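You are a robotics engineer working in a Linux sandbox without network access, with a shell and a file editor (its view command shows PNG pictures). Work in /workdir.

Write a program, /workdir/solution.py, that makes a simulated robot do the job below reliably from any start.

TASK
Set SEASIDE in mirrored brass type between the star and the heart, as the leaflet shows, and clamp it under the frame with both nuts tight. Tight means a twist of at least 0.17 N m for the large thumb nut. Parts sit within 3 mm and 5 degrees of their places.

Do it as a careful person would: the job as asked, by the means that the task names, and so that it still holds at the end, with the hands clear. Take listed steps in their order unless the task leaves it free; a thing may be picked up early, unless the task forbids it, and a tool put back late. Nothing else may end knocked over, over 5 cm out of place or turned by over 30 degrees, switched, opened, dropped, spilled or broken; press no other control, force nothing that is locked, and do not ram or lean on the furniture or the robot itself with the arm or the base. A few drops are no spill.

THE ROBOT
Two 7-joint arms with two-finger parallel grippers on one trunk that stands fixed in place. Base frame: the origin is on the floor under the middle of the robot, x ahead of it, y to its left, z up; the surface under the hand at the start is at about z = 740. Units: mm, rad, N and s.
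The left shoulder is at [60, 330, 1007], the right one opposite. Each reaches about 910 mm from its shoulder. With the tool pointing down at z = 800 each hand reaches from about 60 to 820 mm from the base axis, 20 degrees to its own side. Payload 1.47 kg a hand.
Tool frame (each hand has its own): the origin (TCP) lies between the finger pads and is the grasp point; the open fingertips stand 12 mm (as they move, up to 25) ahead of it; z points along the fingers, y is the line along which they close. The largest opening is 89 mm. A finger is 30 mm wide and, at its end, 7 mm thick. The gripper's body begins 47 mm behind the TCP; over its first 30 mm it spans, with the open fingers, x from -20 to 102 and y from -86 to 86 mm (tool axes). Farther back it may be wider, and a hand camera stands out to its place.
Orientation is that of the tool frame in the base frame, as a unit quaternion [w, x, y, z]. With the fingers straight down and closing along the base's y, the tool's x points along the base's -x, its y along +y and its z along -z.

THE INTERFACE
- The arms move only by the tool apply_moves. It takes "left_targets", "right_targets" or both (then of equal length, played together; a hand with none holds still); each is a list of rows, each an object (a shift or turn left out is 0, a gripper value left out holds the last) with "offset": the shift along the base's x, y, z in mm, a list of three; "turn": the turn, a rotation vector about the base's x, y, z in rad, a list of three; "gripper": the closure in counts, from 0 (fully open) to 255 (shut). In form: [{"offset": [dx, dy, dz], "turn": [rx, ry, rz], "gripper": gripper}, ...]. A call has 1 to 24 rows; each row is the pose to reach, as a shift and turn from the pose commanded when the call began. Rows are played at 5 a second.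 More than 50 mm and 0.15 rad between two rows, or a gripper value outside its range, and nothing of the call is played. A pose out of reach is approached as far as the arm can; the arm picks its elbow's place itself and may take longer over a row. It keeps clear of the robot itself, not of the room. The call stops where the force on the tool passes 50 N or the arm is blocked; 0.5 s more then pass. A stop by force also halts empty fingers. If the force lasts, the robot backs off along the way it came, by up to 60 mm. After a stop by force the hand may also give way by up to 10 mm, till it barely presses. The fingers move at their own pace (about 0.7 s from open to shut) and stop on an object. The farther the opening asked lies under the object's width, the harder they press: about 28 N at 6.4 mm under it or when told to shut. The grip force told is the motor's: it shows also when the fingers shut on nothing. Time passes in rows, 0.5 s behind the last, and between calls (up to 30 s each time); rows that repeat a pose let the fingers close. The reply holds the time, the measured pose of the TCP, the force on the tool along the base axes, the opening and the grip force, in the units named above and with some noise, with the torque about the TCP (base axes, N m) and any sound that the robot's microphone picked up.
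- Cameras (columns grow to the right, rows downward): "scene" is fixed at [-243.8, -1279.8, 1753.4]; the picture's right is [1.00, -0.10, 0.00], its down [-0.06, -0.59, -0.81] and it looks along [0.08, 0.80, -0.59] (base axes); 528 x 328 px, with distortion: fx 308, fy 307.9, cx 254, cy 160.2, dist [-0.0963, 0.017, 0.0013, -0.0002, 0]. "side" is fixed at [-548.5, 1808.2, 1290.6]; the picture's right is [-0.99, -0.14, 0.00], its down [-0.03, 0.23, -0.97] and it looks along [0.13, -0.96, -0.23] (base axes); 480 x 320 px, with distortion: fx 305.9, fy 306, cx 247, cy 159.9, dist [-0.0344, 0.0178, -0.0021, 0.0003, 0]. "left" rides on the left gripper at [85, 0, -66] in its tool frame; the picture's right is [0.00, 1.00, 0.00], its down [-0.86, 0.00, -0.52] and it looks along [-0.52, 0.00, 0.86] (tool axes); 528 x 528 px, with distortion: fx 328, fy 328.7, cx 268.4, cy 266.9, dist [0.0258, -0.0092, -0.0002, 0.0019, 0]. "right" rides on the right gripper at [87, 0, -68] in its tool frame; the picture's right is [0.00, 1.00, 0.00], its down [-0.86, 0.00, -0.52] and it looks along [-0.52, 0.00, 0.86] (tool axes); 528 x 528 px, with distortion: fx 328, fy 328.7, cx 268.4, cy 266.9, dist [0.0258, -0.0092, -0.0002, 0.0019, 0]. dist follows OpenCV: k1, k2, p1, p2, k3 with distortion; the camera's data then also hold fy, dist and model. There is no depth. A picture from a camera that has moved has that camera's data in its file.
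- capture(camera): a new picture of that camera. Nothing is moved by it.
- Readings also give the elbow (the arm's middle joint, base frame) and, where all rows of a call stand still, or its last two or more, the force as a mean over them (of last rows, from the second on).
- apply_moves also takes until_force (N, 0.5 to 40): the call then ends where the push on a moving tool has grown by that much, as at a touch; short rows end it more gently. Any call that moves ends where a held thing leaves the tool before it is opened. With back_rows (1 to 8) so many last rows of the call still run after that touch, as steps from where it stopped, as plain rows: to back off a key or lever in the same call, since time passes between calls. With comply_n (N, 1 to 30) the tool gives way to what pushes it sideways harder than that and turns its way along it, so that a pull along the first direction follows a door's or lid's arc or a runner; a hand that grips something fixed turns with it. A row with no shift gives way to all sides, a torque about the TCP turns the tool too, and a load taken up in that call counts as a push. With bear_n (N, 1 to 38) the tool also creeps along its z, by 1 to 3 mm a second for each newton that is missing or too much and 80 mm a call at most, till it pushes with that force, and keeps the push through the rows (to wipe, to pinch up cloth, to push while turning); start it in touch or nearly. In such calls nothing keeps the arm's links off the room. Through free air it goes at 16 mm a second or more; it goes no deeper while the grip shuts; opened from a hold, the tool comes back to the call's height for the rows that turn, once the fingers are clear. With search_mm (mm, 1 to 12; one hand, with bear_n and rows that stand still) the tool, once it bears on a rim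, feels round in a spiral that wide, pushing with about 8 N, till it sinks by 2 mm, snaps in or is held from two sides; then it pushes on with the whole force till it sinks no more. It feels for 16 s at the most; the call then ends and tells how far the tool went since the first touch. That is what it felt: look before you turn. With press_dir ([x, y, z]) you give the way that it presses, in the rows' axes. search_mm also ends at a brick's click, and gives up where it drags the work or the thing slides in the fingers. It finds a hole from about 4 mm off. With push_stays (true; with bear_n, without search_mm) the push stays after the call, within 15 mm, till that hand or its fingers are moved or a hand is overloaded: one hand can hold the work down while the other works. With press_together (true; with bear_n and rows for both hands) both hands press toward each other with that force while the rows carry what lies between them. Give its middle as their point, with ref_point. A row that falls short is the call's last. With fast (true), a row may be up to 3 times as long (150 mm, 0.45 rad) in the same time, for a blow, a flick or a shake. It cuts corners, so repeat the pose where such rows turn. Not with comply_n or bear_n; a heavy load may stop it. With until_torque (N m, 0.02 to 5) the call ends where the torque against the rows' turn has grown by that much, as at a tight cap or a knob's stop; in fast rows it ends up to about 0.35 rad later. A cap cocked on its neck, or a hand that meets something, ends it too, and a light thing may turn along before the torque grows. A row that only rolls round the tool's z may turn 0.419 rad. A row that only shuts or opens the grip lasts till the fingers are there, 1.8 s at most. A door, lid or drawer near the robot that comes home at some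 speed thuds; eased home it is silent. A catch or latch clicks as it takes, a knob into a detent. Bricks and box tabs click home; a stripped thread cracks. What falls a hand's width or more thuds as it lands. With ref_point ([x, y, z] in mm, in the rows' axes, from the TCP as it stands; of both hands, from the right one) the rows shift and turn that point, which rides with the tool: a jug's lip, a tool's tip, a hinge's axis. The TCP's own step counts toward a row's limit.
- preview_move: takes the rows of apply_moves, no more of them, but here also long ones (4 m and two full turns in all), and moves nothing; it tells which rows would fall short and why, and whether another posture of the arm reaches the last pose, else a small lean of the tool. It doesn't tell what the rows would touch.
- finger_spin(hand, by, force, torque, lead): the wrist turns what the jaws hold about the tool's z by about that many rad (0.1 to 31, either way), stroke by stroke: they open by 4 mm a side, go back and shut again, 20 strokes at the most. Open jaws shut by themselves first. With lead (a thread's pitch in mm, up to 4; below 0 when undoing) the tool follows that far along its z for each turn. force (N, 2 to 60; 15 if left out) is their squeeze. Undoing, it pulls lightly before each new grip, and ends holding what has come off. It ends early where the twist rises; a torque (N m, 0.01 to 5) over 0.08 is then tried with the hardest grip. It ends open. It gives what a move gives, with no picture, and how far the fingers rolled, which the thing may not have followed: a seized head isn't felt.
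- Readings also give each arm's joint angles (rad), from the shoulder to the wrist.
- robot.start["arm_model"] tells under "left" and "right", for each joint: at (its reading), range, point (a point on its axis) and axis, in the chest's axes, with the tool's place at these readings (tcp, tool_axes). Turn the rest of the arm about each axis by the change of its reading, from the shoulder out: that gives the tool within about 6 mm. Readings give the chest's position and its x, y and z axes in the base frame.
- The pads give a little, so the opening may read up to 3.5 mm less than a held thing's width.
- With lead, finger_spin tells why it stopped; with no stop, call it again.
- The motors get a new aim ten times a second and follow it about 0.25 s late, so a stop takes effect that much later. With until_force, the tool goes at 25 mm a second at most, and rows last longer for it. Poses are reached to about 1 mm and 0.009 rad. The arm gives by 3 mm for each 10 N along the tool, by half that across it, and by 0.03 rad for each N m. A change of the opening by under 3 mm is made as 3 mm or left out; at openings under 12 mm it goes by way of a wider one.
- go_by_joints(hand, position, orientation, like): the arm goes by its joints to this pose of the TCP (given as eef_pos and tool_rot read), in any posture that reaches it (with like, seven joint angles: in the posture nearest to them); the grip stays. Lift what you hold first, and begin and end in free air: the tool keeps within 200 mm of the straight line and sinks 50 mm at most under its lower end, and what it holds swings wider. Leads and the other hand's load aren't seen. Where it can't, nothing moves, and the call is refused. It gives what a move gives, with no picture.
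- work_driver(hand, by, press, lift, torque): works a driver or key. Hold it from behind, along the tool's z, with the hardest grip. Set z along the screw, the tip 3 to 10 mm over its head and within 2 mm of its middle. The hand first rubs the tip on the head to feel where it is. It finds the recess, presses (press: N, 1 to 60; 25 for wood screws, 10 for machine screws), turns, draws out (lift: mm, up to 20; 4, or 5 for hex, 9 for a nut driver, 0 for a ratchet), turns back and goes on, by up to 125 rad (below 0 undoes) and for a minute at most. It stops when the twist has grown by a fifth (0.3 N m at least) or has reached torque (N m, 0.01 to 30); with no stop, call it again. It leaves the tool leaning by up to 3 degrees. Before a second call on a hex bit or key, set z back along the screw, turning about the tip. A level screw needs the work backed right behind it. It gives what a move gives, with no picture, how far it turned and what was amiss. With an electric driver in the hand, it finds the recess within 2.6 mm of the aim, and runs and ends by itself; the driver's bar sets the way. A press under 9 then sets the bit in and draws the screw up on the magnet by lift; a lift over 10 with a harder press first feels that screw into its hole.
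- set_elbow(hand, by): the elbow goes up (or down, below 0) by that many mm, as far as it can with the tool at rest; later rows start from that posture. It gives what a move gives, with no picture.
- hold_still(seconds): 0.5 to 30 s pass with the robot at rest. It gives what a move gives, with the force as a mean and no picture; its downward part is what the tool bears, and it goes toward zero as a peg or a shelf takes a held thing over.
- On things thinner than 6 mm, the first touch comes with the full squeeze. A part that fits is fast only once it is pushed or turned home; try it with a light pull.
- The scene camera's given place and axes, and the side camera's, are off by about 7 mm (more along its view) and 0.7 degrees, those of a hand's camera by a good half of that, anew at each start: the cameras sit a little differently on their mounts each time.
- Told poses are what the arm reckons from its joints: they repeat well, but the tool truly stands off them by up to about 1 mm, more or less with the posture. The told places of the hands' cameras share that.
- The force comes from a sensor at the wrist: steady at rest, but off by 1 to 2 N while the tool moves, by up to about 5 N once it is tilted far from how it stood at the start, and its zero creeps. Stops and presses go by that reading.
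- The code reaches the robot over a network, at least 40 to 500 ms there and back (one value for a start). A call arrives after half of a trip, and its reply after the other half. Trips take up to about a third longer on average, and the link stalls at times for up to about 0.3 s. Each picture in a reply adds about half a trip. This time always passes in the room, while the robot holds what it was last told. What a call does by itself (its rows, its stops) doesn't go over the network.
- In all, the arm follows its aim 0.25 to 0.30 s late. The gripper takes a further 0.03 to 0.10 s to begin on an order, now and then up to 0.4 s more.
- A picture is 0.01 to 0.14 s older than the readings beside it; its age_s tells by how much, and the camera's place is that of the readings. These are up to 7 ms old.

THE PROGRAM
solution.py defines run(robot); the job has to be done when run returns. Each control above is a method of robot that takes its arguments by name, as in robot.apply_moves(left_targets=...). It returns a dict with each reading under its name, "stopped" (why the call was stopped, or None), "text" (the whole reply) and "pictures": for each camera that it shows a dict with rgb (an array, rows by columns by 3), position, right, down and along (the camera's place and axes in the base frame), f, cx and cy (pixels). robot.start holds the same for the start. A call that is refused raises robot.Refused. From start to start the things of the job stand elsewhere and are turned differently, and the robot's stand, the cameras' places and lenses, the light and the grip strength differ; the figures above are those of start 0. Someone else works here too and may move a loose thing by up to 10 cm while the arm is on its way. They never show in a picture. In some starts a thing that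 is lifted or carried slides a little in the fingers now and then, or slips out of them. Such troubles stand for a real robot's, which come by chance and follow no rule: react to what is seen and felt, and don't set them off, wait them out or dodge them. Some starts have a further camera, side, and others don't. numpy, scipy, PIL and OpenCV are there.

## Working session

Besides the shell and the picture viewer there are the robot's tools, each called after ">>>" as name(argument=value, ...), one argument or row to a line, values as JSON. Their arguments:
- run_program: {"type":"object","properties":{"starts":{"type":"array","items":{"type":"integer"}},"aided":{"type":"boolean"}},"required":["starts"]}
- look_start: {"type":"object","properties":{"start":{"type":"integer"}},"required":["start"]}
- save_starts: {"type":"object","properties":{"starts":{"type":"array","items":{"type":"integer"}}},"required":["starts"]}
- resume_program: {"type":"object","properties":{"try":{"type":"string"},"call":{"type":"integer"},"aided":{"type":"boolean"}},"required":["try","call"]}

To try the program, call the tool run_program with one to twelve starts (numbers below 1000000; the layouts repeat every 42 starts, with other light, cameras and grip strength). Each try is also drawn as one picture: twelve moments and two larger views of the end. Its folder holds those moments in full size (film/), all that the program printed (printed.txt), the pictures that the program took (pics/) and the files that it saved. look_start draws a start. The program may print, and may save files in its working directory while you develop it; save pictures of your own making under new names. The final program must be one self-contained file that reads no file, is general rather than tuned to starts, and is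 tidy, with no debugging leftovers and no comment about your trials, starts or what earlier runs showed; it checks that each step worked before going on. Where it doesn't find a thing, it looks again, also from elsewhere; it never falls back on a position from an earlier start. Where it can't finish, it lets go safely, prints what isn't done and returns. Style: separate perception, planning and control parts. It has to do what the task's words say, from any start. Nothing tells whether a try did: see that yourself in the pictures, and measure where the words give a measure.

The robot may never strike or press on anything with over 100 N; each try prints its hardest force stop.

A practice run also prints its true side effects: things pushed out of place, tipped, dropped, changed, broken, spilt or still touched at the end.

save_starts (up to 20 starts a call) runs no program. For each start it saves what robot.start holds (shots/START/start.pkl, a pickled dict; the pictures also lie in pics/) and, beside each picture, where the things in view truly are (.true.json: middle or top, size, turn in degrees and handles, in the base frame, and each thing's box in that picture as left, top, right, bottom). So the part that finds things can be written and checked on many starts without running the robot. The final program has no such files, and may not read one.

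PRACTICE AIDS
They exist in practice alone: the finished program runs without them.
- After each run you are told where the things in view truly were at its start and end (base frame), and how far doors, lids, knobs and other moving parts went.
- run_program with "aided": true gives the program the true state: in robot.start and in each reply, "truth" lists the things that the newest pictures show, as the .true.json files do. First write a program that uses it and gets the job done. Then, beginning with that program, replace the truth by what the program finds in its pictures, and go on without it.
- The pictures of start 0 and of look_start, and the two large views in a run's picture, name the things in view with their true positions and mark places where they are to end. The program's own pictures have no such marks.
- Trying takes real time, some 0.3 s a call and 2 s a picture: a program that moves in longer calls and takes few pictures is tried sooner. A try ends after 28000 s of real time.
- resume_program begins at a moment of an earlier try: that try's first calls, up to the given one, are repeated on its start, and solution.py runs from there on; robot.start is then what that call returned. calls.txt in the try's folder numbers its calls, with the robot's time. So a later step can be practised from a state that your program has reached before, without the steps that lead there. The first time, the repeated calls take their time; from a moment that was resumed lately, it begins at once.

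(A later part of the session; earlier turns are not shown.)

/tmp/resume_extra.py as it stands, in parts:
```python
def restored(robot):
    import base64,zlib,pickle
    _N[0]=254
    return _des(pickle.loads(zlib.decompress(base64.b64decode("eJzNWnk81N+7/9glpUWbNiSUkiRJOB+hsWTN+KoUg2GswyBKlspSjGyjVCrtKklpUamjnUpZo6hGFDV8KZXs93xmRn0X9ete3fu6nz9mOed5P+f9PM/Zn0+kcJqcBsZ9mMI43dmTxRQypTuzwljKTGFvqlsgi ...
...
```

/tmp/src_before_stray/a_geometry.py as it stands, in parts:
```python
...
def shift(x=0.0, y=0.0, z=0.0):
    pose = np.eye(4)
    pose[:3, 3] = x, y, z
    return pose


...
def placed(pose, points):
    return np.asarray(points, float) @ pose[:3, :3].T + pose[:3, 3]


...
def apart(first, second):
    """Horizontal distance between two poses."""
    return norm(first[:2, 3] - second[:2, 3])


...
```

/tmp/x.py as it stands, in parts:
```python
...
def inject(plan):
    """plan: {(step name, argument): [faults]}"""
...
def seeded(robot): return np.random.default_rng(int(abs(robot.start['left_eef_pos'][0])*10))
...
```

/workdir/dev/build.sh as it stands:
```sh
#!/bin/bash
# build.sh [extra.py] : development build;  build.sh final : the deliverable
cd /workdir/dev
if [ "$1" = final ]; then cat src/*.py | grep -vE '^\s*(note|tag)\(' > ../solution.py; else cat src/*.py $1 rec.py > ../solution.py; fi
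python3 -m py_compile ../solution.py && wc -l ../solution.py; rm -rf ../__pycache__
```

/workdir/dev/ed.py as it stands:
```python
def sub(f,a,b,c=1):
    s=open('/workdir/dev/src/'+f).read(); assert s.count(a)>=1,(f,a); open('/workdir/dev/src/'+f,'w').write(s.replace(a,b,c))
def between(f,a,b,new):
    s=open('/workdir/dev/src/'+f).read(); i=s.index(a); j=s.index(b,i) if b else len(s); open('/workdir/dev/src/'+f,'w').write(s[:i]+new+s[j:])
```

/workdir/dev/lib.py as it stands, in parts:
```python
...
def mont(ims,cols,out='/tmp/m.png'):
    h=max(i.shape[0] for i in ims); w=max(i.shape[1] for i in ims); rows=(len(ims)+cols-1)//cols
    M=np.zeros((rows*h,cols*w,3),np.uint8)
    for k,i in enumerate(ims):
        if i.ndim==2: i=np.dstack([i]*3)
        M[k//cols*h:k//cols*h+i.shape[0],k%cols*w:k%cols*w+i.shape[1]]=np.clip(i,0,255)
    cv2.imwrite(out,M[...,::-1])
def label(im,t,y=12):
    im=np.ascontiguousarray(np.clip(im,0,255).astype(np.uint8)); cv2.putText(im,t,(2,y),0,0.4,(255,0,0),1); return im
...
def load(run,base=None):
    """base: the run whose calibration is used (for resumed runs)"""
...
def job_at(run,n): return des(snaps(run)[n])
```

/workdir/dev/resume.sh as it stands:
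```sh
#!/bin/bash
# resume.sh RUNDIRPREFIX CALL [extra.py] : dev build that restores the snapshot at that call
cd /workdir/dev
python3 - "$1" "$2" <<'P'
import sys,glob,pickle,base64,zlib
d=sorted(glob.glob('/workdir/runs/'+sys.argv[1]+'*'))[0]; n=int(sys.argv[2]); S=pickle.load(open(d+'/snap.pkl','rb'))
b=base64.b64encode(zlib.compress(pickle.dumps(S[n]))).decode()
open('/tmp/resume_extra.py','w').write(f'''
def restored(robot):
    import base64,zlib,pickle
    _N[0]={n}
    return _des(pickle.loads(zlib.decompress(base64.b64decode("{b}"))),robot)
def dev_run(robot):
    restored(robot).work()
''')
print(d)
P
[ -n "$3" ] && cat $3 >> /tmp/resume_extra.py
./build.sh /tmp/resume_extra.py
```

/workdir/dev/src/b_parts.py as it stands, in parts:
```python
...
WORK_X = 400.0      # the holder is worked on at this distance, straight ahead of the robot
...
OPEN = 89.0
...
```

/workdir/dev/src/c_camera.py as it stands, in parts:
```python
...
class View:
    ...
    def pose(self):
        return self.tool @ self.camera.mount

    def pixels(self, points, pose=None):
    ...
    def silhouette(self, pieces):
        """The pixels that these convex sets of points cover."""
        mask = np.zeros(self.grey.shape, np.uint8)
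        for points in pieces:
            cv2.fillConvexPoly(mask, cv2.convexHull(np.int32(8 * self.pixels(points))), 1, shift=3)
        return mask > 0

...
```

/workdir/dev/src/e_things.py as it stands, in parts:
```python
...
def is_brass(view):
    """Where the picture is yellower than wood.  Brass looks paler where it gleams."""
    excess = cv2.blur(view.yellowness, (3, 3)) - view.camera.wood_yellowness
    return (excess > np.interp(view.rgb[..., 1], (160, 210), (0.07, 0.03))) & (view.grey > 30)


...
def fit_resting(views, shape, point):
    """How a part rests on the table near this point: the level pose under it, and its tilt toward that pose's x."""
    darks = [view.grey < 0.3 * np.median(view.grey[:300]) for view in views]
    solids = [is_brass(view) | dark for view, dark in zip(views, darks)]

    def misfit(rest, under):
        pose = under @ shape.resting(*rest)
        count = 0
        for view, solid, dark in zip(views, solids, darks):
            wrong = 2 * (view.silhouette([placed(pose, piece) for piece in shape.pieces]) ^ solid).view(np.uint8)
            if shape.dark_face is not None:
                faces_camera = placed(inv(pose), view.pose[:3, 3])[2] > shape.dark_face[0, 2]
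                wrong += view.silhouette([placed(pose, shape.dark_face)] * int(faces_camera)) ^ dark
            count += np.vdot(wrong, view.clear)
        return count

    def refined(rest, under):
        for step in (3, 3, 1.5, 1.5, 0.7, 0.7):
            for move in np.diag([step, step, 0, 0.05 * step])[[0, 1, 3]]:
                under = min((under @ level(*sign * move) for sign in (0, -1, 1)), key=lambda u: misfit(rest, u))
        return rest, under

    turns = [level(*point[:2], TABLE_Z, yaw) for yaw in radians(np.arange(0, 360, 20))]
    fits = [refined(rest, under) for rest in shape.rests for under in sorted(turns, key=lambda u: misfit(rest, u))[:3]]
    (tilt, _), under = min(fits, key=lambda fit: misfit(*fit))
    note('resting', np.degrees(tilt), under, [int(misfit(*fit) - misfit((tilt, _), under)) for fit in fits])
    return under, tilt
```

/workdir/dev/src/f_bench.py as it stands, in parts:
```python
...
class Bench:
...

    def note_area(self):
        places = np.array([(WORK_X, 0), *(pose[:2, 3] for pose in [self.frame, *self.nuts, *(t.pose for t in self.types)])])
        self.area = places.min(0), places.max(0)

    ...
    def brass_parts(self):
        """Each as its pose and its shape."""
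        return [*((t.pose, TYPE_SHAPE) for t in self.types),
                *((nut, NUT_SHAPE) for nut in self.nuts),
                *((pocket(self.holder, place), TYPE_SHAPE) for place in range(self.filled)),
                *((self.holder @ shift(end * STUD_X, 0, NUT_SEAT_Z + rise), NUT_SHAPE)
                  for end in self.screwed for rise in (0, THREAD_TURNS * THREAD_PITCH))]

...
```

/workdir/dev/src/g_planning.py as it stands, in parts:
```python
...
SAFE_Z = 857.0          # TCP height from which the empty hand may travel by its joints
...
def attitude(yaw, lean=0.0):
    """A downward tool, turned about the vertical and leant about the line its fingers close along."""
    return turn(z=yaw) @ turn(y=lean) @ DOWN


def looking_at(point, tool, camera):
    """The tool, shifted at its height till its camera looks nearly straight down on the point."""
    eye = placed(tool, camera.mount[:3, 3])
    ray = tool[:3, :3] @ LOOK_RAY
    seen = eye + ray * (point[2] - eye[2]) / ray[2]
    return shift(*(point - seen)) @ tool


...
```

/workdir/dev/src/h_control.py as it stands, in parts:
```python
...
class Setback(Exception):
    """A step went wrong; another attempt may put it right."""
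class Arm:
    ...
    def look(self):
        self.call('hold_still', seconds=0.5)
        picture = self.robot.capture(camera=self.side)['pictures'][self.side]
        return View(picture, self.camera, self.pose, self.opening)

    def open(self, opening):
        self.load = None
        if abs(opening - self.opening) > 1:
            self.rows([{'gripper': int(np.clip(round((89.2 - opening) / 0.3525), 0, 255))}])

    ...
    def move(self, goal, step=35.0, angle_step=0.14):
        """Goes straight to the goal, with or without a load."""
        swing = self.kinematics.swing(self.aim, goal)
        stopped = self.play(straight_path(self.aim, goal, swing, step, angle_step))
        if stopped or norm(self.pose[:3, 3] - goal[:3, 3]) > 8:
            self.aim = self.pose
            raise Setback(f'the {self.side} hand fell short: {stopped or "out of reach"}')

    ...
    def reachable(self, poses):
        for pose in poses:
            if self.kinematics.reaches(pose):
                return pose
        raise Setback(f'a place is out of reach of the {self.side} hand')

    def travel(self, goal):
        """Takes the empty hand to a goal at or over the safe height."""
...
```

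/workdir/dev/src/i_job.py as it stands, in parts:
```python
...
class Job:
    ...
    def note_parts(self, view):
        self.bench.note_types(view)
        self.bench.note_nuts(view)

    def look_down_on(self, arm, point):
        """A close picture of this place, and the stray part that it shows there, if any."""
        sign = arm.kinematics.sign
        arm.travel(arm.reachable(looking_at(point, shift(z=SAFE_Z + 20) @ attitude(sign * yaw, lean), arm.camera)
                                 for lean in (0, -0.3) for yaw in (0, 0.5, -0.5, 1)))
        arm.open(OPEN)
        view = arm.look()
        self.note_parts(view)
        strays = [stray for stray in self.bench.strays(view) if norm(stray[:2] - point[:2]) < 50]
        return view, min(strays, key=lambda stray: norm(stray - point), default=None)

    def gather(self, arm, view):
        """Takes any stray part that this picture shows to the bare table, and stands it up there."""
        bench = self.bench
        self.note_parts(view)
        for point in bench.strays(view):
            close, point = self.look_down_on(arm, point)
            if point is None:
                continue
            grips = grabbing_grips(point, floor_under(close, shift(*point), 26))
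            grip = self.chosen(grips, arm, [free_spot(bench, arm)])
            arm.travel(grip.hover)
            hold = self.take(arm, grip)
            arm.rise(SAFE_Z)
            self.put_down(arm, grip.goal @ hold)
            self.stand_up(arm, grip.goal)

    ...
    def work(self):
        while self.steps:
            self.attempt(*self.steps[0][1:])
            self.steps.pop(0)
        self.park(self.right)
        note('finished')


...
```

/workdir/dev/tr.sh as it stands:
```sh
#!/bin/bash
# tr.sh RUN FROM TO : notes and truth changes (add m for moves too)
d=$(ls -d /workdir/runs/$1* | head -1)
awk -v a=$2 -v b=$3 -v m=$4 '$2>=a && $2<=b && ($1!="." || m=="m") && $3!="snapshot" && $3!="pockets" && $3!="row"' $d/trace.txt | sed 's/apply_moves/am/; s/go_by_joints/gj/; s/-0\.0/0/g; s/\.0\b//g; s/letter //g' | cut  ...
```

```bash
cd /workdir/dev; for s in 4 13; do echo == $s; ./tr.sh 027_start$s 40 700 | grep -E "DROP|SETBACK|^T|resting|chosen" | grep -v ' 80[23])'; done; for s in 7 9; do echo == $s; ./tr.sh 027_start$s 40 700 | grep -E "DROP|SETBACK|^T|resting|chosen|strays \[\[" | grep -v ' 80[23])' | head -32; done
```

```text
== 4
T 41 r type(684, 348, 760) y-90 t0
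T 55 heart type(401, 79, 766) y-90 t0
# 64 DROP <408 59.3 832.2|-130 0 89.8> 0.95 0 50
# 65 SETBACK set_type [1] a part slipped out of the left hand
T 71 e type(356, 18, 749) y-141 t90; heart type(401, 80, 766) y-91 t0
T 75 e type(612, 228, 760) y-180 t0
# 78 chosen <355.8 16.8 740|0 0 180> <0 0 27.5|180 0 180> 50 12.38
T 94 e type(348, 196, 749) y-81 t90
# 97 resting 90.00 <349.2 195.9 740|0 0 99.5> [2810 2810 2851 13 1120 0 598 624 1228 1268 1268 1298]
# 97 chosen <349.2 195.9 740|0 0 99.5> <12.5 0 26.5|180 0 0> 34.00 10.27
T 114 e type(350, 195, 752) y-120 t0
T 136 e type(401, 58, 766) y-90 t0
# 146 DROP <403.1 42.9 831.9|-180 -50 81.1> 0.95 50 0
# 147 SETBACK set_type [2] a part slipped out of the left hand
T 153 e type(401, 59, 766) y-90 t0; d type(352, 50, 752) y-45 t180
# 160 chosen <353.6 49.4 740|0 0 180> <0 0 27.5|180 0 180> 50 7.74
T 176 d type(349, 195, 752) y15 t180
# 179 resting 180.00 <349.9 194.5 740|0 0 106.3> [2960 2960 2970 1140 1144 1326 438 428 448 0 0 4]
# 179 chosen <349.9 194.5 740|0 0 106.3> <7 0 26.5|180 0 0> 34.00 10.29
T 196 d type(348, 192, 751) y149 t104
# 199 resting 104.00 <349.1 192.6 740|0 0 -122> [2494 2494 2529 752 906 916 0 26 848 682 682 676]
# 199 chosen <349.1 192.6 740|0 0 -122> <12.5 0 26.5|180 0 0> 34.00 2.14
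T 215 d type(354, 202, 752) y150 t0
T 236 d type(401, 37, 766) y-91 t0
# 245 DROP <541.2 272.1 824.5|180 0 84.2> 0.02 0 0
# 246 SETBACK set_type [3] a part slipped out of the left hand
T 252 i type(541, 278, 760) y-92 t0
T 277 i type(401, 17, 766) y-90 t0
== 13
T 59 heart type(399, -87, 766) y90 t0
# 65 SETBACK set_type [1] the left hand missed its grip
T 71 e type(518, 207, 760) y-177 t0
# 91 DROP <403.5 -18 824.2|180 0 69.6> 0.88 0 0
# 92 SETBACK set_type [1] a part slipped out of the left hand
T 98 e type(401, -27, 773) y67 t2
# 105 chosen <397 -24 758.5|0 0 -120> <0 0 27.5|180 0 180> 50 26.40
T 120 e type(350, 196, 752) y60 t0
T 141 e type(399, -66, 766) y90 t0
# 150 DROP <670.5 238.5 824.9|-180 -50 -90.1> 0.02 50 0
# 151 SETBACK set_type [2] a part slipped out of the left hand
T 157 d type(667, 224, 756) y-86 t90
# 164 chosen <668.3 223.9 747.3|0 0 -120> <0 0 27.5|180 0 180> 50 4.87
T 180 d type(348, 195, 749) y-86 t90
# 183 resting 90.00 <348.9 195.1 740|0 0 93.4> [3037 3037 3033 0 28 1140 750 772 1228 1390 1390 1390]
# 183 chosen <348.9 195.1 740|0 0 93.4> <12.5 0 26.5|180 0 0> 34.00 10.19
T 200 d type(350, 195, 752) y-120 t0
T 221 d type(399, -46, 766) y90 t0
# 230 DROP <406.3 -17.6 832.8|-180 -50 -90.4> 1.00 50 0
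# 231 SETBACK set_type [3] a part slipped out of the left hand
T 237 i type(454, 29, 751) y-174 t104
# 244 chosen <454 28.9 740|0 0 180> <0 0 27.5|180 0 180> 50 5.87
T 260 i type(352, 193, 751) y-120 t104
# 263 resting 104.00 <351.3 193.5 740|0 0 -29.1> [2445 2445 2484 1326 1310 1612 20 0 744 384 384 388]
# 263 chosen <351.3 193.5 740|0 0 -29.1> <12.5 0 26.5|180 0 0> 34.00 7.06
T 279 i type(354, 201, 752) y150 t0
T 300 i type(399, -25, 766) y90 t0
== 7
T 58 heart type(398, -89, 766) y90 t0
# 67 DROP <408 -60.9 832.4|-180 -50 -90.4> 1.00 50 0
# 68 SETBACK set_type [1] a part slipped out of the left hand
T 74 e type(527, -100, 749) y66 t90
T 85 r type(734, 348, 760) y-90 t0
T 100 e type(398, -68, 766) y89 t0
# 109 DROP <429.8 -4.9 824.6|180 0 89.6> 0.88 0 0
# 110 SETBACK set_type [2] a part slipped out of the left hand
T 116 d type(488, -12, 751) y88 t104
# 135 strays [[522.42 -96.82 755.00] [488.28 -11.55 755.00]]
# 138 strays [[526.80 -98.74 755.00] [488.90 -12.05 755.00]]
# 138 chosen <526.8 -98.7 740|0 0 -120> <0 0 27.5|180 0 180> 50 4.00
T 154 e type(351, 193, 749) y90 t90
# 154 strays [[351.24 194.42 755.00]]
# 157 resting 90.00 <351.2 193.6 740|0 0 -89.4> [2563 2563 2570 50 0 958 764 760 1056 1100 1100 1106]
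# 157 chosen <351.2 193.6 740|0 0 -89.4> <12.5 0 26.5|180 0 0> 34.00 4.08
T 173 e type(350, 196, 752) y-120 t0
# 176 strays [[490.30 -11.58 755.00]]
# 176 chosen <490.3 -11.6 740|0 0 -120> <0 0 27.5|180 0 180> 50 4.00
T 192 d type(347, 315, 751) y88 t104
# 192 strays [[345.76 315.82 755.00]]
# 195 resting 104.00 <346.6 315.7 740|0 0 -178.5> [2175 2175 2208 937 1172 939 31 669 0 479 479 471]
# 195 chosen <346.6 315.7 740|0 0 -171.6> <12.5 0 26.5|180 0 0> 34.00 14.71
T 211 d type(352, 319, 752) y149 t0
T 229 d type(398, -46, 766) y89 t0
# 238 DROP <405.7 14.7 831.9|180 -50 88.9> 0.88 50 0
# 239 SETBACK set_type [3] a part slipped out of the left hand
T 245 i type(282, 6, 751) y-96 t104
# 312 SETBACK set_type [3] the I type is not to be seen
# 382 SETBACK set_type [3] the I type is not to be seen
# 452 SETBACK set_type [3] the I type is not to be seen
# 522 SETBACK set_type [3] the I type is not to be seen
== 9
T 45 r type(734, 398, 760) y-90 t0
T 60 heart type(400, -78, 766) y90 t0
# 69 DROP <658.2 271.5 825.3|180 0 -1.9> 0.02 0 0
# 70 SETBACK set_type [1] a part slipped out of the left hand
T 76 e type(665, 270, 760) y178 t0
T 109 e type(400, -57, 766) y90 t0
# 118 DROP <387.7 -27.9 824.8|-180 0 -89.4> 1.00 0 0
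# 119 SETBACK set_type [2] a part slipped out of the left hand
T 125 d type(407, -36, 768) y90 t79
# 129 strays [[398.37 -34.95 780.00]]
# 135 strays [[399.62 -33.35 780.00]]
# 141 strays [[399.24 -34.93 780.00]]
# 147 strays [[398.61 -33.52 780.00]]
# 153 strays [[399.10 -37.14 780.00]]
# 159 strays [[405.00 -33.68 780.00]]
# 165 strays [[405.32 -36.66 780.00]]
# 174 strays [[405.84 -25.30 780.00]]
# 216 SETBACK set_type [2] the D type is not to be seen
# 223 strays [[399.05 -34.98 780.00]]
# 229 strays [[399.03 -33.10 780.00]]
# 235 strays [[398.67 -34.98 780.00]]
# 241 strays [[398.64 -33.50 780.00]]
# 247 strays [[399.85 -36.98 780.00]]
# 253 strays [[404.95 -33.33 780.00]]
# 259 strays [[404.47 -36.74 780.00]]
# 265 strays [[400.41 -26.37 780.00]]
# 271 strays [[405.86 -25.42 780.00]]
# 313 SETBACK set_type [2] the D type is not to be seen
# 320 strays [[399.42 -35.18 780.00]]
# 326 strays [[399.54 -33.28 780.00]]
# 332 strays [[398.44 -35.41 780.00]]
# 338 strays [[398.85 -33.55 780.00]]
```

```bash
cd /workdir/dev; cat > /tmp/b.py <<'E'
from lib import *
V=load('027_start9'); job=job_at('027_start9',119); b=job.bench; b.filled=2
ims=[]
for n in (125,129,132):
    v=V[n]; known=[placed(p,q) for p,s in b.brass_parts() for q in s.pieces]
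    m=np.dstack([is_brass(v)*255,v.silhouette(known)*120,v.clear*60])
    c=v.pixels([407,-36,768]).astype(int); x0=int(np.clip(c[0]-90,0,348)); y0=int(np.clip(c[1]-90,0,348))
    ims+= [cv2.resize(a[y0:y0+180,x0:x0+180].astype(np.float32),None,fx=2,fy=2) for a in (v.rgb,m)]
mont(ims[::2]+ims[1::2],3)
E
./py /tmp/b.py
```

```text
Traceback (most recent call last):
  File "<string>", line 1, in <module>
    import sys; sys.path.insert(0,'.'); exec(open('/tmp/b.py').read())
                                        ~~~~^^^^^^^^^^^^^^^^^^^^^^^^^^
  File "<string>", line 2, in <module>
  File "/workdir/dev/lib.py", line 52, in job_at
    def job_at(run,n): return des(snaps(run)[n])
                                  ~~~~~~~~~~^^^
KeyError: 119
```

View /tmp/m.png

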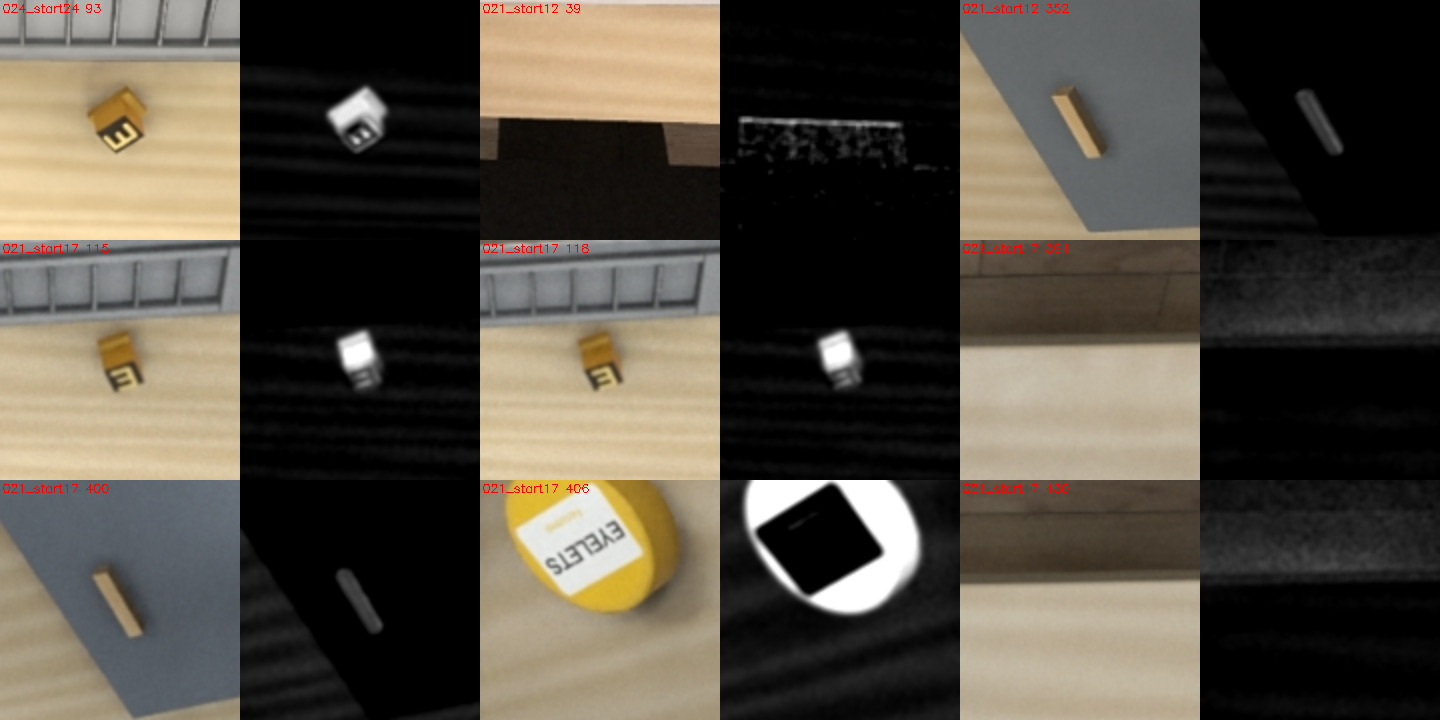

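```bash
cd /workdir/dev; sed -i 's/^def job_at.*/def job_at(run,n):\n    S=snaps(run); return des(S[min(S,key=lambda k:abs(k-n))])/' lib.py; ./py /tmp/b.py
```

```text
(no output)
```

View /tmp/m.png

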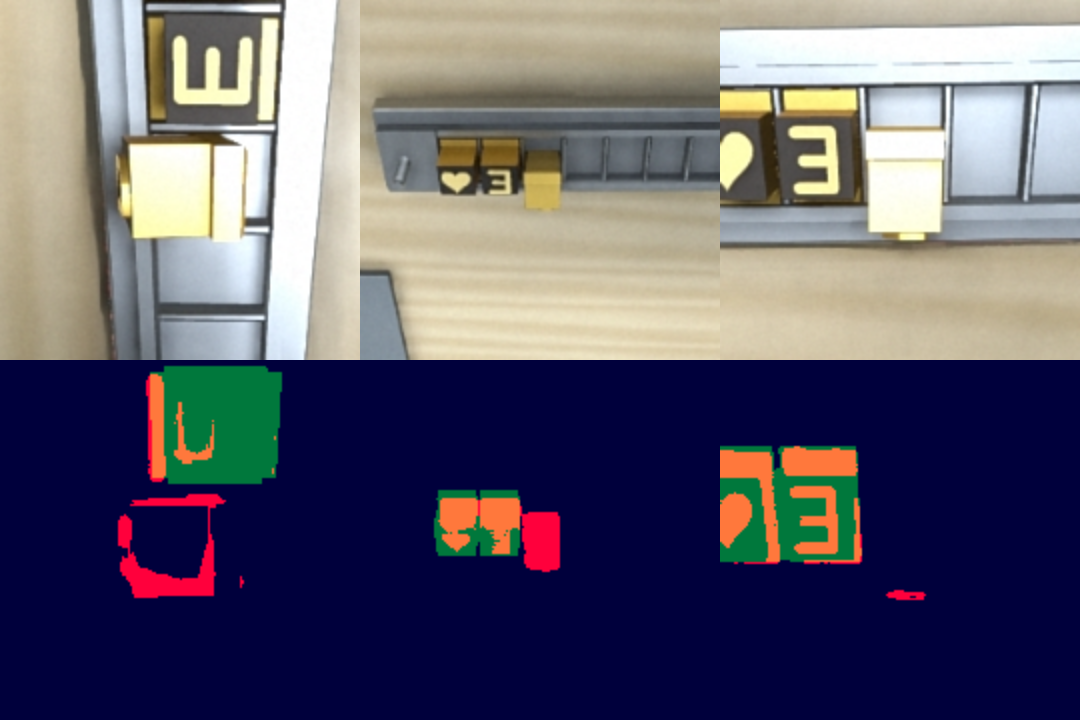

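```bash
cd /workdir/dev; cat > /tmp/b.py <<'E'
from lib import *
import os
V=load('027_start9')
for n,pt in ((125,(407,-36,777)),(132,(407,-36,777)),(132,(396,-36,779))):
    v=V[n]; c=v.pixels(pt).astype(int); print(n,v.rgb[c[1],c[0]],v.yellowness[c[1],c[0]],v.camera.wood_yellowness)
worst=[]
for d in sorted(glob.glob('/workdir/runs/02[0-7]*')):
    try: V=load(os.path.basename(d))
    except Exception as e: continue
    best=(0,None)
    for v in V.values():
        if v.camera.wood_yellowness is None: continue
        ex=cv2.blur(v.yellowness,(3,3))-v.camera.wood_yellowness
        m=(v.rgb[...,1]>238)&(ex>-0.045)&(v.clear>0)&~is_brass(v)
        m=cv2.morphologyEx(np.uint8(m),cv2.MORPH_OPEN,np.ones((9,9)))
        if m.sum()>best[0]: best=(m.sum(),v,m)
    print(os.path.basename(d)[:3]+d[-2:],best[0],end='; ')
    if best[0]: worst.append((best[0],os.path.basename(d),best[1].n,best[1].rgb.astype(np.uint8),best[2]))
worst.sort(key=lambda w:-w[0]); ims=[]
for w in worst[:8]:
    im=w[3].copy(); e=cv2.morphologyEx(w[4],cv2.MORPH_GRADIENT,np.ones((3,3)))>0; im[e]=(255,0,0)
    ims.append(label(cv2.resize(im,(330,330)),f'{w[1]} {w[2]}'))
mont(ims,4)
E
./py /tmp/b.py
```

```text
125 [252. 252. 223.] 0.03934871 0.046712805
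132 [252. 253. 243.] 0.013192612 0.046712805
132 [255. 255. 255.] 0.0 0.046712805
02010 653; 02011 24387; 020t4 11737; 020t5 388; 020t6 3989; 020t7 686; 020t8 3999; 020t9 58101; 02111 8986; 02112 12202; 02113 117; 02114 19028; 02115 12971; 02116 2883; 02117 717; 021t4 11582; 02218 343; 02219 0; 02222 383; 02223 0; 02226 0; 02227 3998; 02318 419; 02319 2827; 02322 1229; 02415 13512; 02418 579; 02419 0; 02420 10527; 02421 0; 02422 18676; 02423 4086; 02424 61819; 02425 13141; 024t8 7001; 02521 3576; 026t2 7158; 026t5 3260; 02713 0; 027t4 8017; 027t7 158; 027t9 38815; <string>:19: RuntimeWarning: overflow encountered in scalar negative
```

View /tmp/m.png

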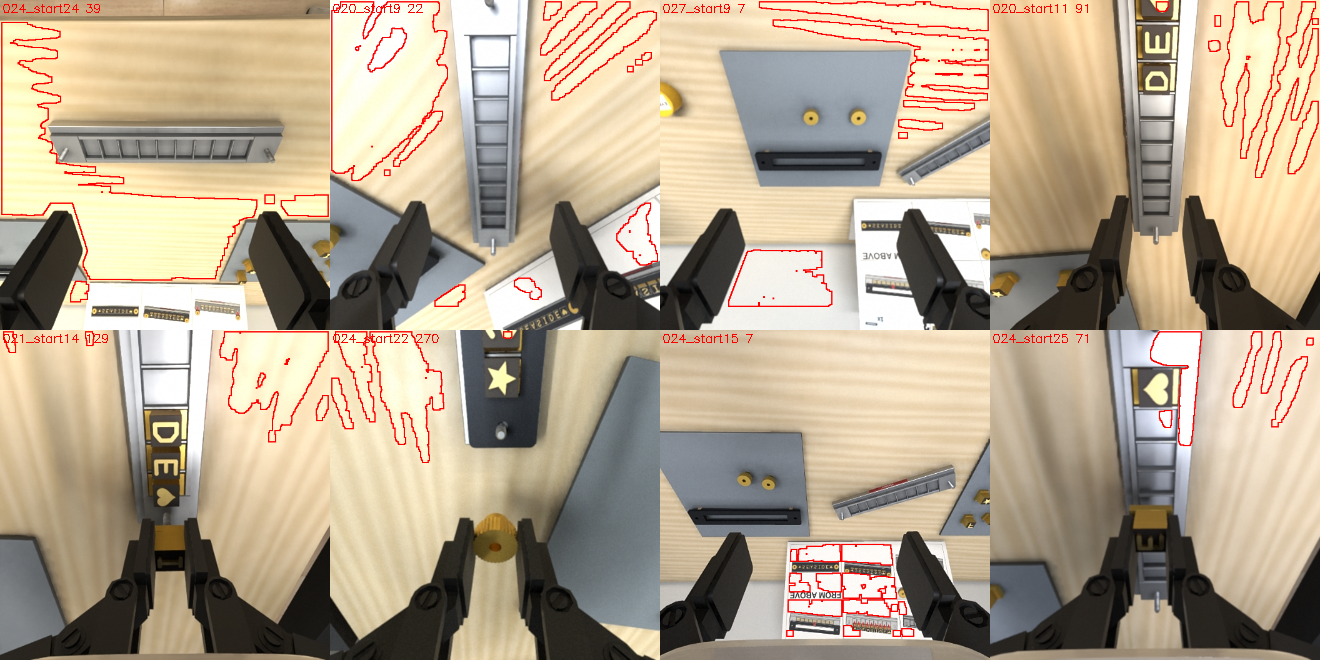

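```bash
cd /workdir/dev; python3 - <<'E'
from ed import *
between('i_job.py','    def look_down_on(self, arm, point):','    def gather(','''    def look_down_on(self, arm, point):
        """A close picture of this place, and the stray part that it shows there, if any.

        Brass that gleams in the view from above is looked at from the sides.
        """
        sign = arm.kinematics.sign
        above = arm.reachable(looking_at(point, shift(z=SAFE_Z + 20) @ attitude(sign * yaw, lean), arm.camera)
                              for lean in (0, -0.3) for yaw in (0, 0.5, -0.5, 1))
        arm.travel(above)
        arm.open(OPEN)
        for aside in (0, 55, -55):
            arm.move(above @ shift(y=aside))
            view = arm.look()
            self.note_parts(view)
            strays = [stray for stray in self.bench.strays(view) if norm(stray[:2] - point[:2]) < 50]
            if strays or any(apart(part, shift(*point)) < 20 for part in self.bench.loose_parts()):
                break
        return view, min(strays, key=lambda stray: norm(stray - point), default=None)

''')
sub('f_bench.py','''    def note_area(self):
        places = np.array([(WORK_X, 0), *(pose[:2, 3] for pose in [self.frame, *self.nuts, *(t.pose for t in self.types)])])
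''','''    def loose_parts(self):
        return [*self.nuts, *(t.pose for t in self.types)]

    def note_area(self):
        places = np.array([(WORK_X - 80, 0), *(pose[:2, 3] for pose in [self.frame, *self.loose_parts()])])
''')
sub('e_things.py','''    solids = [is_brass(view) | dark for view, dark in zip(views, darks)]
''','''    solids = [is_brass(view) | dark for view, dark in zip(views, darks)]
    weights = [view.clear * np.where(view.rgb[..., 1] > 238, 0.2, 1) for view in views]     # a gleam tells little
''')
sub('e_things.py','for view, solid, dark in zip(views, solids, darks):','for view, solid, dark, weight in zip(views, solids, darks, weights):')
sub('e_things.py','count += np.vdot(wrong, view.clear)','count += np.vdot(wrong, weight)')
E
grep -n "snapshot" /workdir/runs/027_start9/trace.txt | sed -n 7,9p;  grep -n "snapshot" /workdir/runs/027_start7/trace.txt | sed -n 9,11p; ./resume.sh 027_start9 122 2>&1 | tail -2
```

```text
121:# 109 snapshot set_type 2
136:# 121 snapshot set_type 2
204:# 216 snapshot set_type 2
238:# 229 snapshot set_type 3
253:# 241 snapshot set_type 3
305:# 312 snapshot set_type 3
KeyError: 122
1932 ../solution.py
```

```bash
cd /workdir/dev; cat > /tmp/retry.py <<'E'
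_attempt=Job.attempt
def dev_run(robot):
    job=restored(robot)
    first=getattr(Job,job.steps[0][1]); done=[0]
    def once(self,*a):
        if not done[0]: done[0]=1; raise Setback('resumed')
        return first(self,*a)
    setattr(Job,job.steps[0][1],once)
    job.work()
E
./resume.sh 027_start9 121 /tmp/retry.py
```

```text
/workdir/runs/027_start9
1925 ../solution.py
```

>>> resume_program(
  try="027_start9",
  call=121,
  aided=true,
)

```text
start 9: the program ran to its end; ended at 417 s after 94 calls; force stops 0; side effects: none; picture: runs/028_start9/film.png
truly, at the start (base frame, mm): type holder middle [663.0, 8.0, 760.0], turned 133.0 degrees; star type middle [662.0, 218.0, 760.0], turned -90.0 degrees; letter s type middle [734.0, 278.0, 760.0], turned 90.0 degrees; letter e type middle [590.0, 398.0, 760.0], turned -82.0 degrees; letter a type middle [590.0, 218.0, 760.0], turned -90.0 degrees; letter s type middle [662.0, 338.0, 760.0], turned 0.0 degrees; letter i type middle [602.0, 323.0, 760.0], turned -176.0 degrees; letter d type middle [724.0, 335.0, 760.0], turned -145.0 degrees; letter e type middle [662.0, 278.0, 760.0], turned 180.0 degrees; heart type middle [590.0, 278.0, 760.0], turned -85.0 degrees; clamp frame middle [692.0, -273.0, 759.0], turned -90.0 degrees; large thumb nut middle [592.0, -203.0, 758.0], turned -90.0 degrees; large thumb nut middle [592.0, -283.0, 758.0], turned -90.0 degrees; clamp board middle [637.0, -273.0, 748.0], turned -90.0 degrees
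truly, at the end (base frame, mm): type holder middle [399.0, 6.0, 760.0], turned 91.0 degrees; star type middle [662.0, 218.0, 760.0], turned -90.0 degrees; letter s type middle [734.0, 278.0, 760.0], turned 90.0 degrees; letter e type middle [590.0, 398.0, 760.0], turned -82.0 degrees; letter a type middle [590.0, 218.0, 760.0], turned -90.0 degrees; letter s type middle [662.0, 338.0, 760.0], turned 0.0 degrees; letter i type middle [399.0, -15.0, 766.0], turned -90.0 degrees; letter d type middle [399.0, -36.0, 766.0], turned 91.0 degrees; letter e type middle [400.0, -57.0, 766.0], turned 90.0 degrees; heart type middle [400.0, -78.0, 766.0], turned 90.0 degrees; clamp frame middle [692.0, -273.0, 759.0], turned -90.0 degrees; large thumb nut middle [592.0, -203.0, 758.0], turned -90.0 degrees; large thumb nut middle [592.0, -283.0, 758.0], turned -90.0 degrees; red tape gun middle [449.0, -628.0, 769.0], turned 0.0 degrees; clamp board middle [637.0, -273.0, 748.0], turned -90.0 degrees; eyelet tin middle [565.0, -525.0, 755.0], turned -84.0 degrees
truly, parts that move: brown carton left bottom flap turns from 90 (shut) to 0 (open) degrees: 0 at the start, 0 to 0 on the way, 0 at the end
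```

```bash
cd /workdir/dev; cat > /tmp/f1.py <<'E'
def dev_run(robot):
    rng=seeded(robot)
    def fault(): return (rng.choice([0.02,0.3,0.6,0.85]),*[(40,0),(0,40),(0,0)][rng.integers(3)],0)
    inject({('lay_frame',):[(rng.choice([0.02,0.2,0.35,0.5]),0,0)],('put_nut',-1):[fault()],('put_nut',1):[fault()]})
    Job(robot).work()
E
cat faults.py /tmp/f1.py > /tmp/x.py; ./build.sh /tmp/x.py
```

```text
1940 ../solution.py
```

>>> run_program(
  starts=[14,22,28,29],
  aided=true,
)

```text
start 14: the program ran to its end; ended at 893 s after 523 calls; force stops 0; side effects: none; picture: runs/029_start14/film.png
truly, at the start (base frame, mm): type holder middle [607.0, 9.0, 760.0], turned -18.0 degrees; star type middle [662.0, 168.0, 760.0], turned -90.0 degrees; letter s type middle [730.0, 247.0, 760.0], turned -86.0 degrees; letter e type middle [590.0, 348.0, 760.0], turned -82.0 degrees; letter a type middle [590.0, 168.0, 760.0], turned -90.0 degrees; letter s type middle [662.0, 288.0, 760.0], turned 0.0 degrees; letter i type middle [590.0, 288.0, 760.0], turned -96.0 degrees; letter d type middle [734.0, 288.0, 760.0], turned 90.0 degrees; letter e type middle [662.0, 228.0, 760.0], turned -180.0 degrees; heart type middle [601.0, 239.0, 760.0], turned 56.0 degrees; clamp frame middle [719.0, -316.0, 756.0], turned -77.0 degrees; large thumb nut middle [598.0, -255.0, 758.0], turned -61.0 degrees; large thumb nut middle [599.0, -325.0, 758.0], turned -99.0 degrees; clamp board middle [645.0, -321.0, 748.0], turned -99.0 degrees; type board middle [660.0, 270.0, 744.0], turned -90.0 degrees; letter t type middle [662.0, 348.0, 760.0], turned 85.0 degrees
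truly, at the end (base frame, mm): type holder middle [401.0, -8.0, 760.0], turned -90.0 degrees; star type middle [401.0, -92.0, 766.0], turned -90.0 degrees; letter s type middle [401.0, -8.0, 766.0], turned -90.0 degrees; letter e type middle [401.0, 55.0, 766.0], turned -90.0 degrees; letter a type middle [401.0, -29.0, 766.0], turned -90.0 degrees; letter s type middle [402.0, -71.0, 766.0], turned -90.0 degrees; letter i type middle [401.0, 13.0, 766.0], turned -89.0 degrees; letter d type middle [401.0, 34.0, 766.0], turned -90.0 degrees; letter e type middle [401.0, -50.0, 766.0], turned -89.0 degrees; heart type middle [401.0, 76.0, 766.0], turned -90.0 degrees; clamp frame middle [401.0, -7.0, 763.0], turned -90.0 degrees; large thumb nut middle [417.0, -189.0, 751.0], turned -58.0 degrees; clamp board middle [645.0, -321.0, 748.0], turned -99.0 degrees; letter t type middle [662.0, 348.0, 760.0], turned 85.0 degrees; eyelet tin middle [565.0, -575.0, 755.0], turned -84.0 degrees
the {self.side} hand missed its grip')
<run_path>.Setback: the right hand missed its grip

start 22: the program ran to its end; ended at 733 s after 490 calls; force stops 0; side effects: none; picture: runs/029_start22/film.png
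truly, at the start (base frame, mm): type holder middle [606.0, 76.0, 760.0], turned -128.0 degrees; star type middle [612.0, 268.0, 760.0], turned -90.0 degrees; letter s type middle [684.0, 328.0, 760.0], turned 90.0 degrees; letter e type middle [540.0, 448.0, 760.0], turned -82.0 degrees; letter a type middle [540.0, 268.0, 760.0], turned -90.0 degrees; letter s type middle [612.0, 388.0, 760.0], turned 0.0 degrees; letter i type middle [540.0, 388.0, 760.0], turned -96.0 degrees; letter d type middle [684.0, 388.0, 760.0], turned 90.0 degrees; letter e type middle [626.0, 331.0, 760.0], turned -89.0 degrees; heart type middle [540.0, 328.0, 760.0], turned -85.0 degrees; clamp frame middle [646.0, -239.0, 759.0], turned -101.0 degrees; large thumb nut middle [561.0, -151.0, 758.0], turned -101.0 degrees; large thumb nut middle [546.0, -230.0, 758.0], turned -101.0 degrees; letter t type middle [612.0, 448.0, 760.0], turned 85.0 degrees; type board middle [610.0, 370.0, 744.0], turned -90.0 degrees; letter r type middle [684.0, 448.0, 760.0], turned -90.0 degrees
truly, at the end (base frame, mm): type holder middle [401.0, 6.0, 760.0], turned -89.0 degrees; star type middle [402.0, -79.0, 766.0], turned -89.0 degrees; letter s type middle [401.0, 6.0, 766.0], turned 91.0 degrees; letter e type middle [402.0, -36.0, 766.0], turned -89.0 degrees; letter a type middle [402.0, -15.0, 766.0], turned -89.0 degrees; letter s type middle [402.0, -57.0, 766.0], turned -90.0 degrees; letter i type middle [401.0, 27.0, 766.0], turned -90.0 degrees; letter d type middle [401.0, 48.0, 766.0], turned -89.0 degrees; letter e type middle [401.0, 69.0, 766.0], turned -89.0 degrees; heart type middle [400.0, 90.0, 766.0], turned -89.0 degrees; clamp frame middle [402.0, 6.0, 763.0],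 turned -89.0 degrees; large thumb nut middle [488.0, -222.0, 758.0], turned -77.0 degrees; clamp board middle [592.0, -228.0, 748.0], turned -101.0 degrees; eyelet tin middle [515.0, -475.0, 755.0], turned -84.0 degrees; letter t type middle [612.0, 448.0, 760.0], turned 85.0 degrees; red tape gun middle [399.0, -578.0, 769.0], turned 0.0 degrees
truly, parts that move: brown carton left wall turns from 90 (shut) to 0 (open) degrees: 2 at the start, 2 to 2 on the way, 2 at the end
the {self.side} hand missed its grip')
<run_path>.Setback: the right hand missed its grip

start 28: the program ran to its end; ended at 683 s after 440 calls; force stops 0; side effects: none; picture: runs/029_start28/film.png
truly, at the start (base frame, mm): type holder middle [663.0, -20.0, 760.0], turned 163.0 degrees; star type middle [662.0, 118.0, 760.0], turned -90.0 degrees; letter s type middle [734.0, 178.0, 760.0], turned 90.0 degrees; letter e type middle [590.0, 298.0, 760.0], turned -82.0 degrees; letter a type middle [581.0, 120.0, 760.0], turned 107.0 degrees; letter s type middle [662.0, 238.0, 760.0], turned 0.0 degrees; letter i type middle [590.0, 238.0, 760.0], turned -96.0 degrees; letter d type middle [734.0, 238.0, 760.0], turned 90.0 degrees; letter e type middle [662.0, 178.0, 760.0], turned 180.0 degrees; heart type middle [590.0, 178.0, 760.0], turned -85.0 degrees; clamp frame middle [706.0, -366.0, 759.0], turned -84.0 degrees; large thumb nut middle [599.0, -307.0, 758.0], turned -84.0 degrees; large thumb nut middle [603.0, -363.0, 758.0], turned -61.0 degrees; letter t type middle [662.0, 298.0, 760.0], turned 85.0 degrees; type board middle [660.0, 220.0, 744.0], turned -90.0 degrees; letter r type middle [734.0, 298.0, 760.0], turned -90.0 degrees
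truly, at the end (base frame, mm): 
the {self.side} hand missed its grip')
<run_path>.Setback: the right hand missed its grip

start 29: the program ran to its end; ended at 1090 s after 623 calls; force stops 0; side effects: none; picture: runs/029_start29/film.png
truly, at the start (base frame, mm): type holder middle [696.0, -12.0, 760.0], turned -134.0 degrees; star type middle [712.0, 168.0, 760.0], turned -90.0 degrees; letter s type middle [784.0, 228.0, 760.0], turned 90.0 degrees; letter e type middle [640.0, 348.0, 760.0], turned -82.0 degrees; letter a type middle [640.0, 168.0, 760.0], turned -90.0 degrees; letter s type middle [712.0, 288.0, 760.0], turned 0.0 degrees; letter i type middle [640.0, 288.0, 760.0], turned -96.0 degrees; letter d type middle [784.0, 288.0, 760.0], turned 90.0 degrees; letter e type middle [712.0, 228.0, 760.0], turned -180.0 degrees; heart type middle [640.0, 228.0, 760.0], turned -85.0 degrees; clamp frame middle [758.0, -344.0, 759.0], turned -95.0 degrees; large thumb nut middle [658.0, -276.0, 758.0], turned -33.0 degrees; large thumb nut middle [669.0, -320.0, 758.0], turned 175.0 degrees; clamp board middle [703.0, -340.0, 748.0], turned -95.0 degrees; type board middle [710.0, 270.0, 744.0], turned -90.0 degrees; letter t type middle [712.0, 348.0, 760.0], turned 85.0 degrees
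truly, at the end (base frame, mm): type holder middle [400.0, -6.0, 760.0], turned -90.0 degrees; star type middle [400.0, -91.0, 766.0], turned -90.0 degrees; letter s type middle [400.0, -69.0, 766.0], turned 90.0 degrees; letter e type middle [401.0, 57.0, 766.0], turned -90.0 degrees; letter a type middle [400.0, -27.0, 766.0], turned -90.0 degrees; letter s type middle [401.0, -6.0, 766.0], turned 90.0 degrees; letter i type middle [401.0, 15.0, 766.0], turned -90.0 degrees; letter d type middle [401.0, 36.0, 766.0], turned -90.0 degrees; letter e type middle [400.0, -48.0, 766.0], turned -90.0 degrees; heart type middle [401.0, 78.0, 766.0], turned -90.0 degrees; clamp frame middle [401.0, -5.0, 763.0], turned -90.0 degrees; large thumb nut middle [401.0, 106.0, 777.0], turned -57.0 degrees; large thumb nut middle [399.0, -118.0, 777.0], turned 48.0 degrees; red tape gun middle [499.0, -677.0, 769.0], turned 0.0 degrees; eyelet tin middle [615.0, -575.0, 755.0], turned -84.0 degrees; brown carton left bottom flap middle [388.0, -850.0, 750.0], turned to 0.0 degrees (shut 90.0, open 0.0)
truly, parts that move: brown carton left bottom flap turns from 90 (shut) to 0 (open) degrees: 0 at the start, 0 to 0 on the way, 0 at the end
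```

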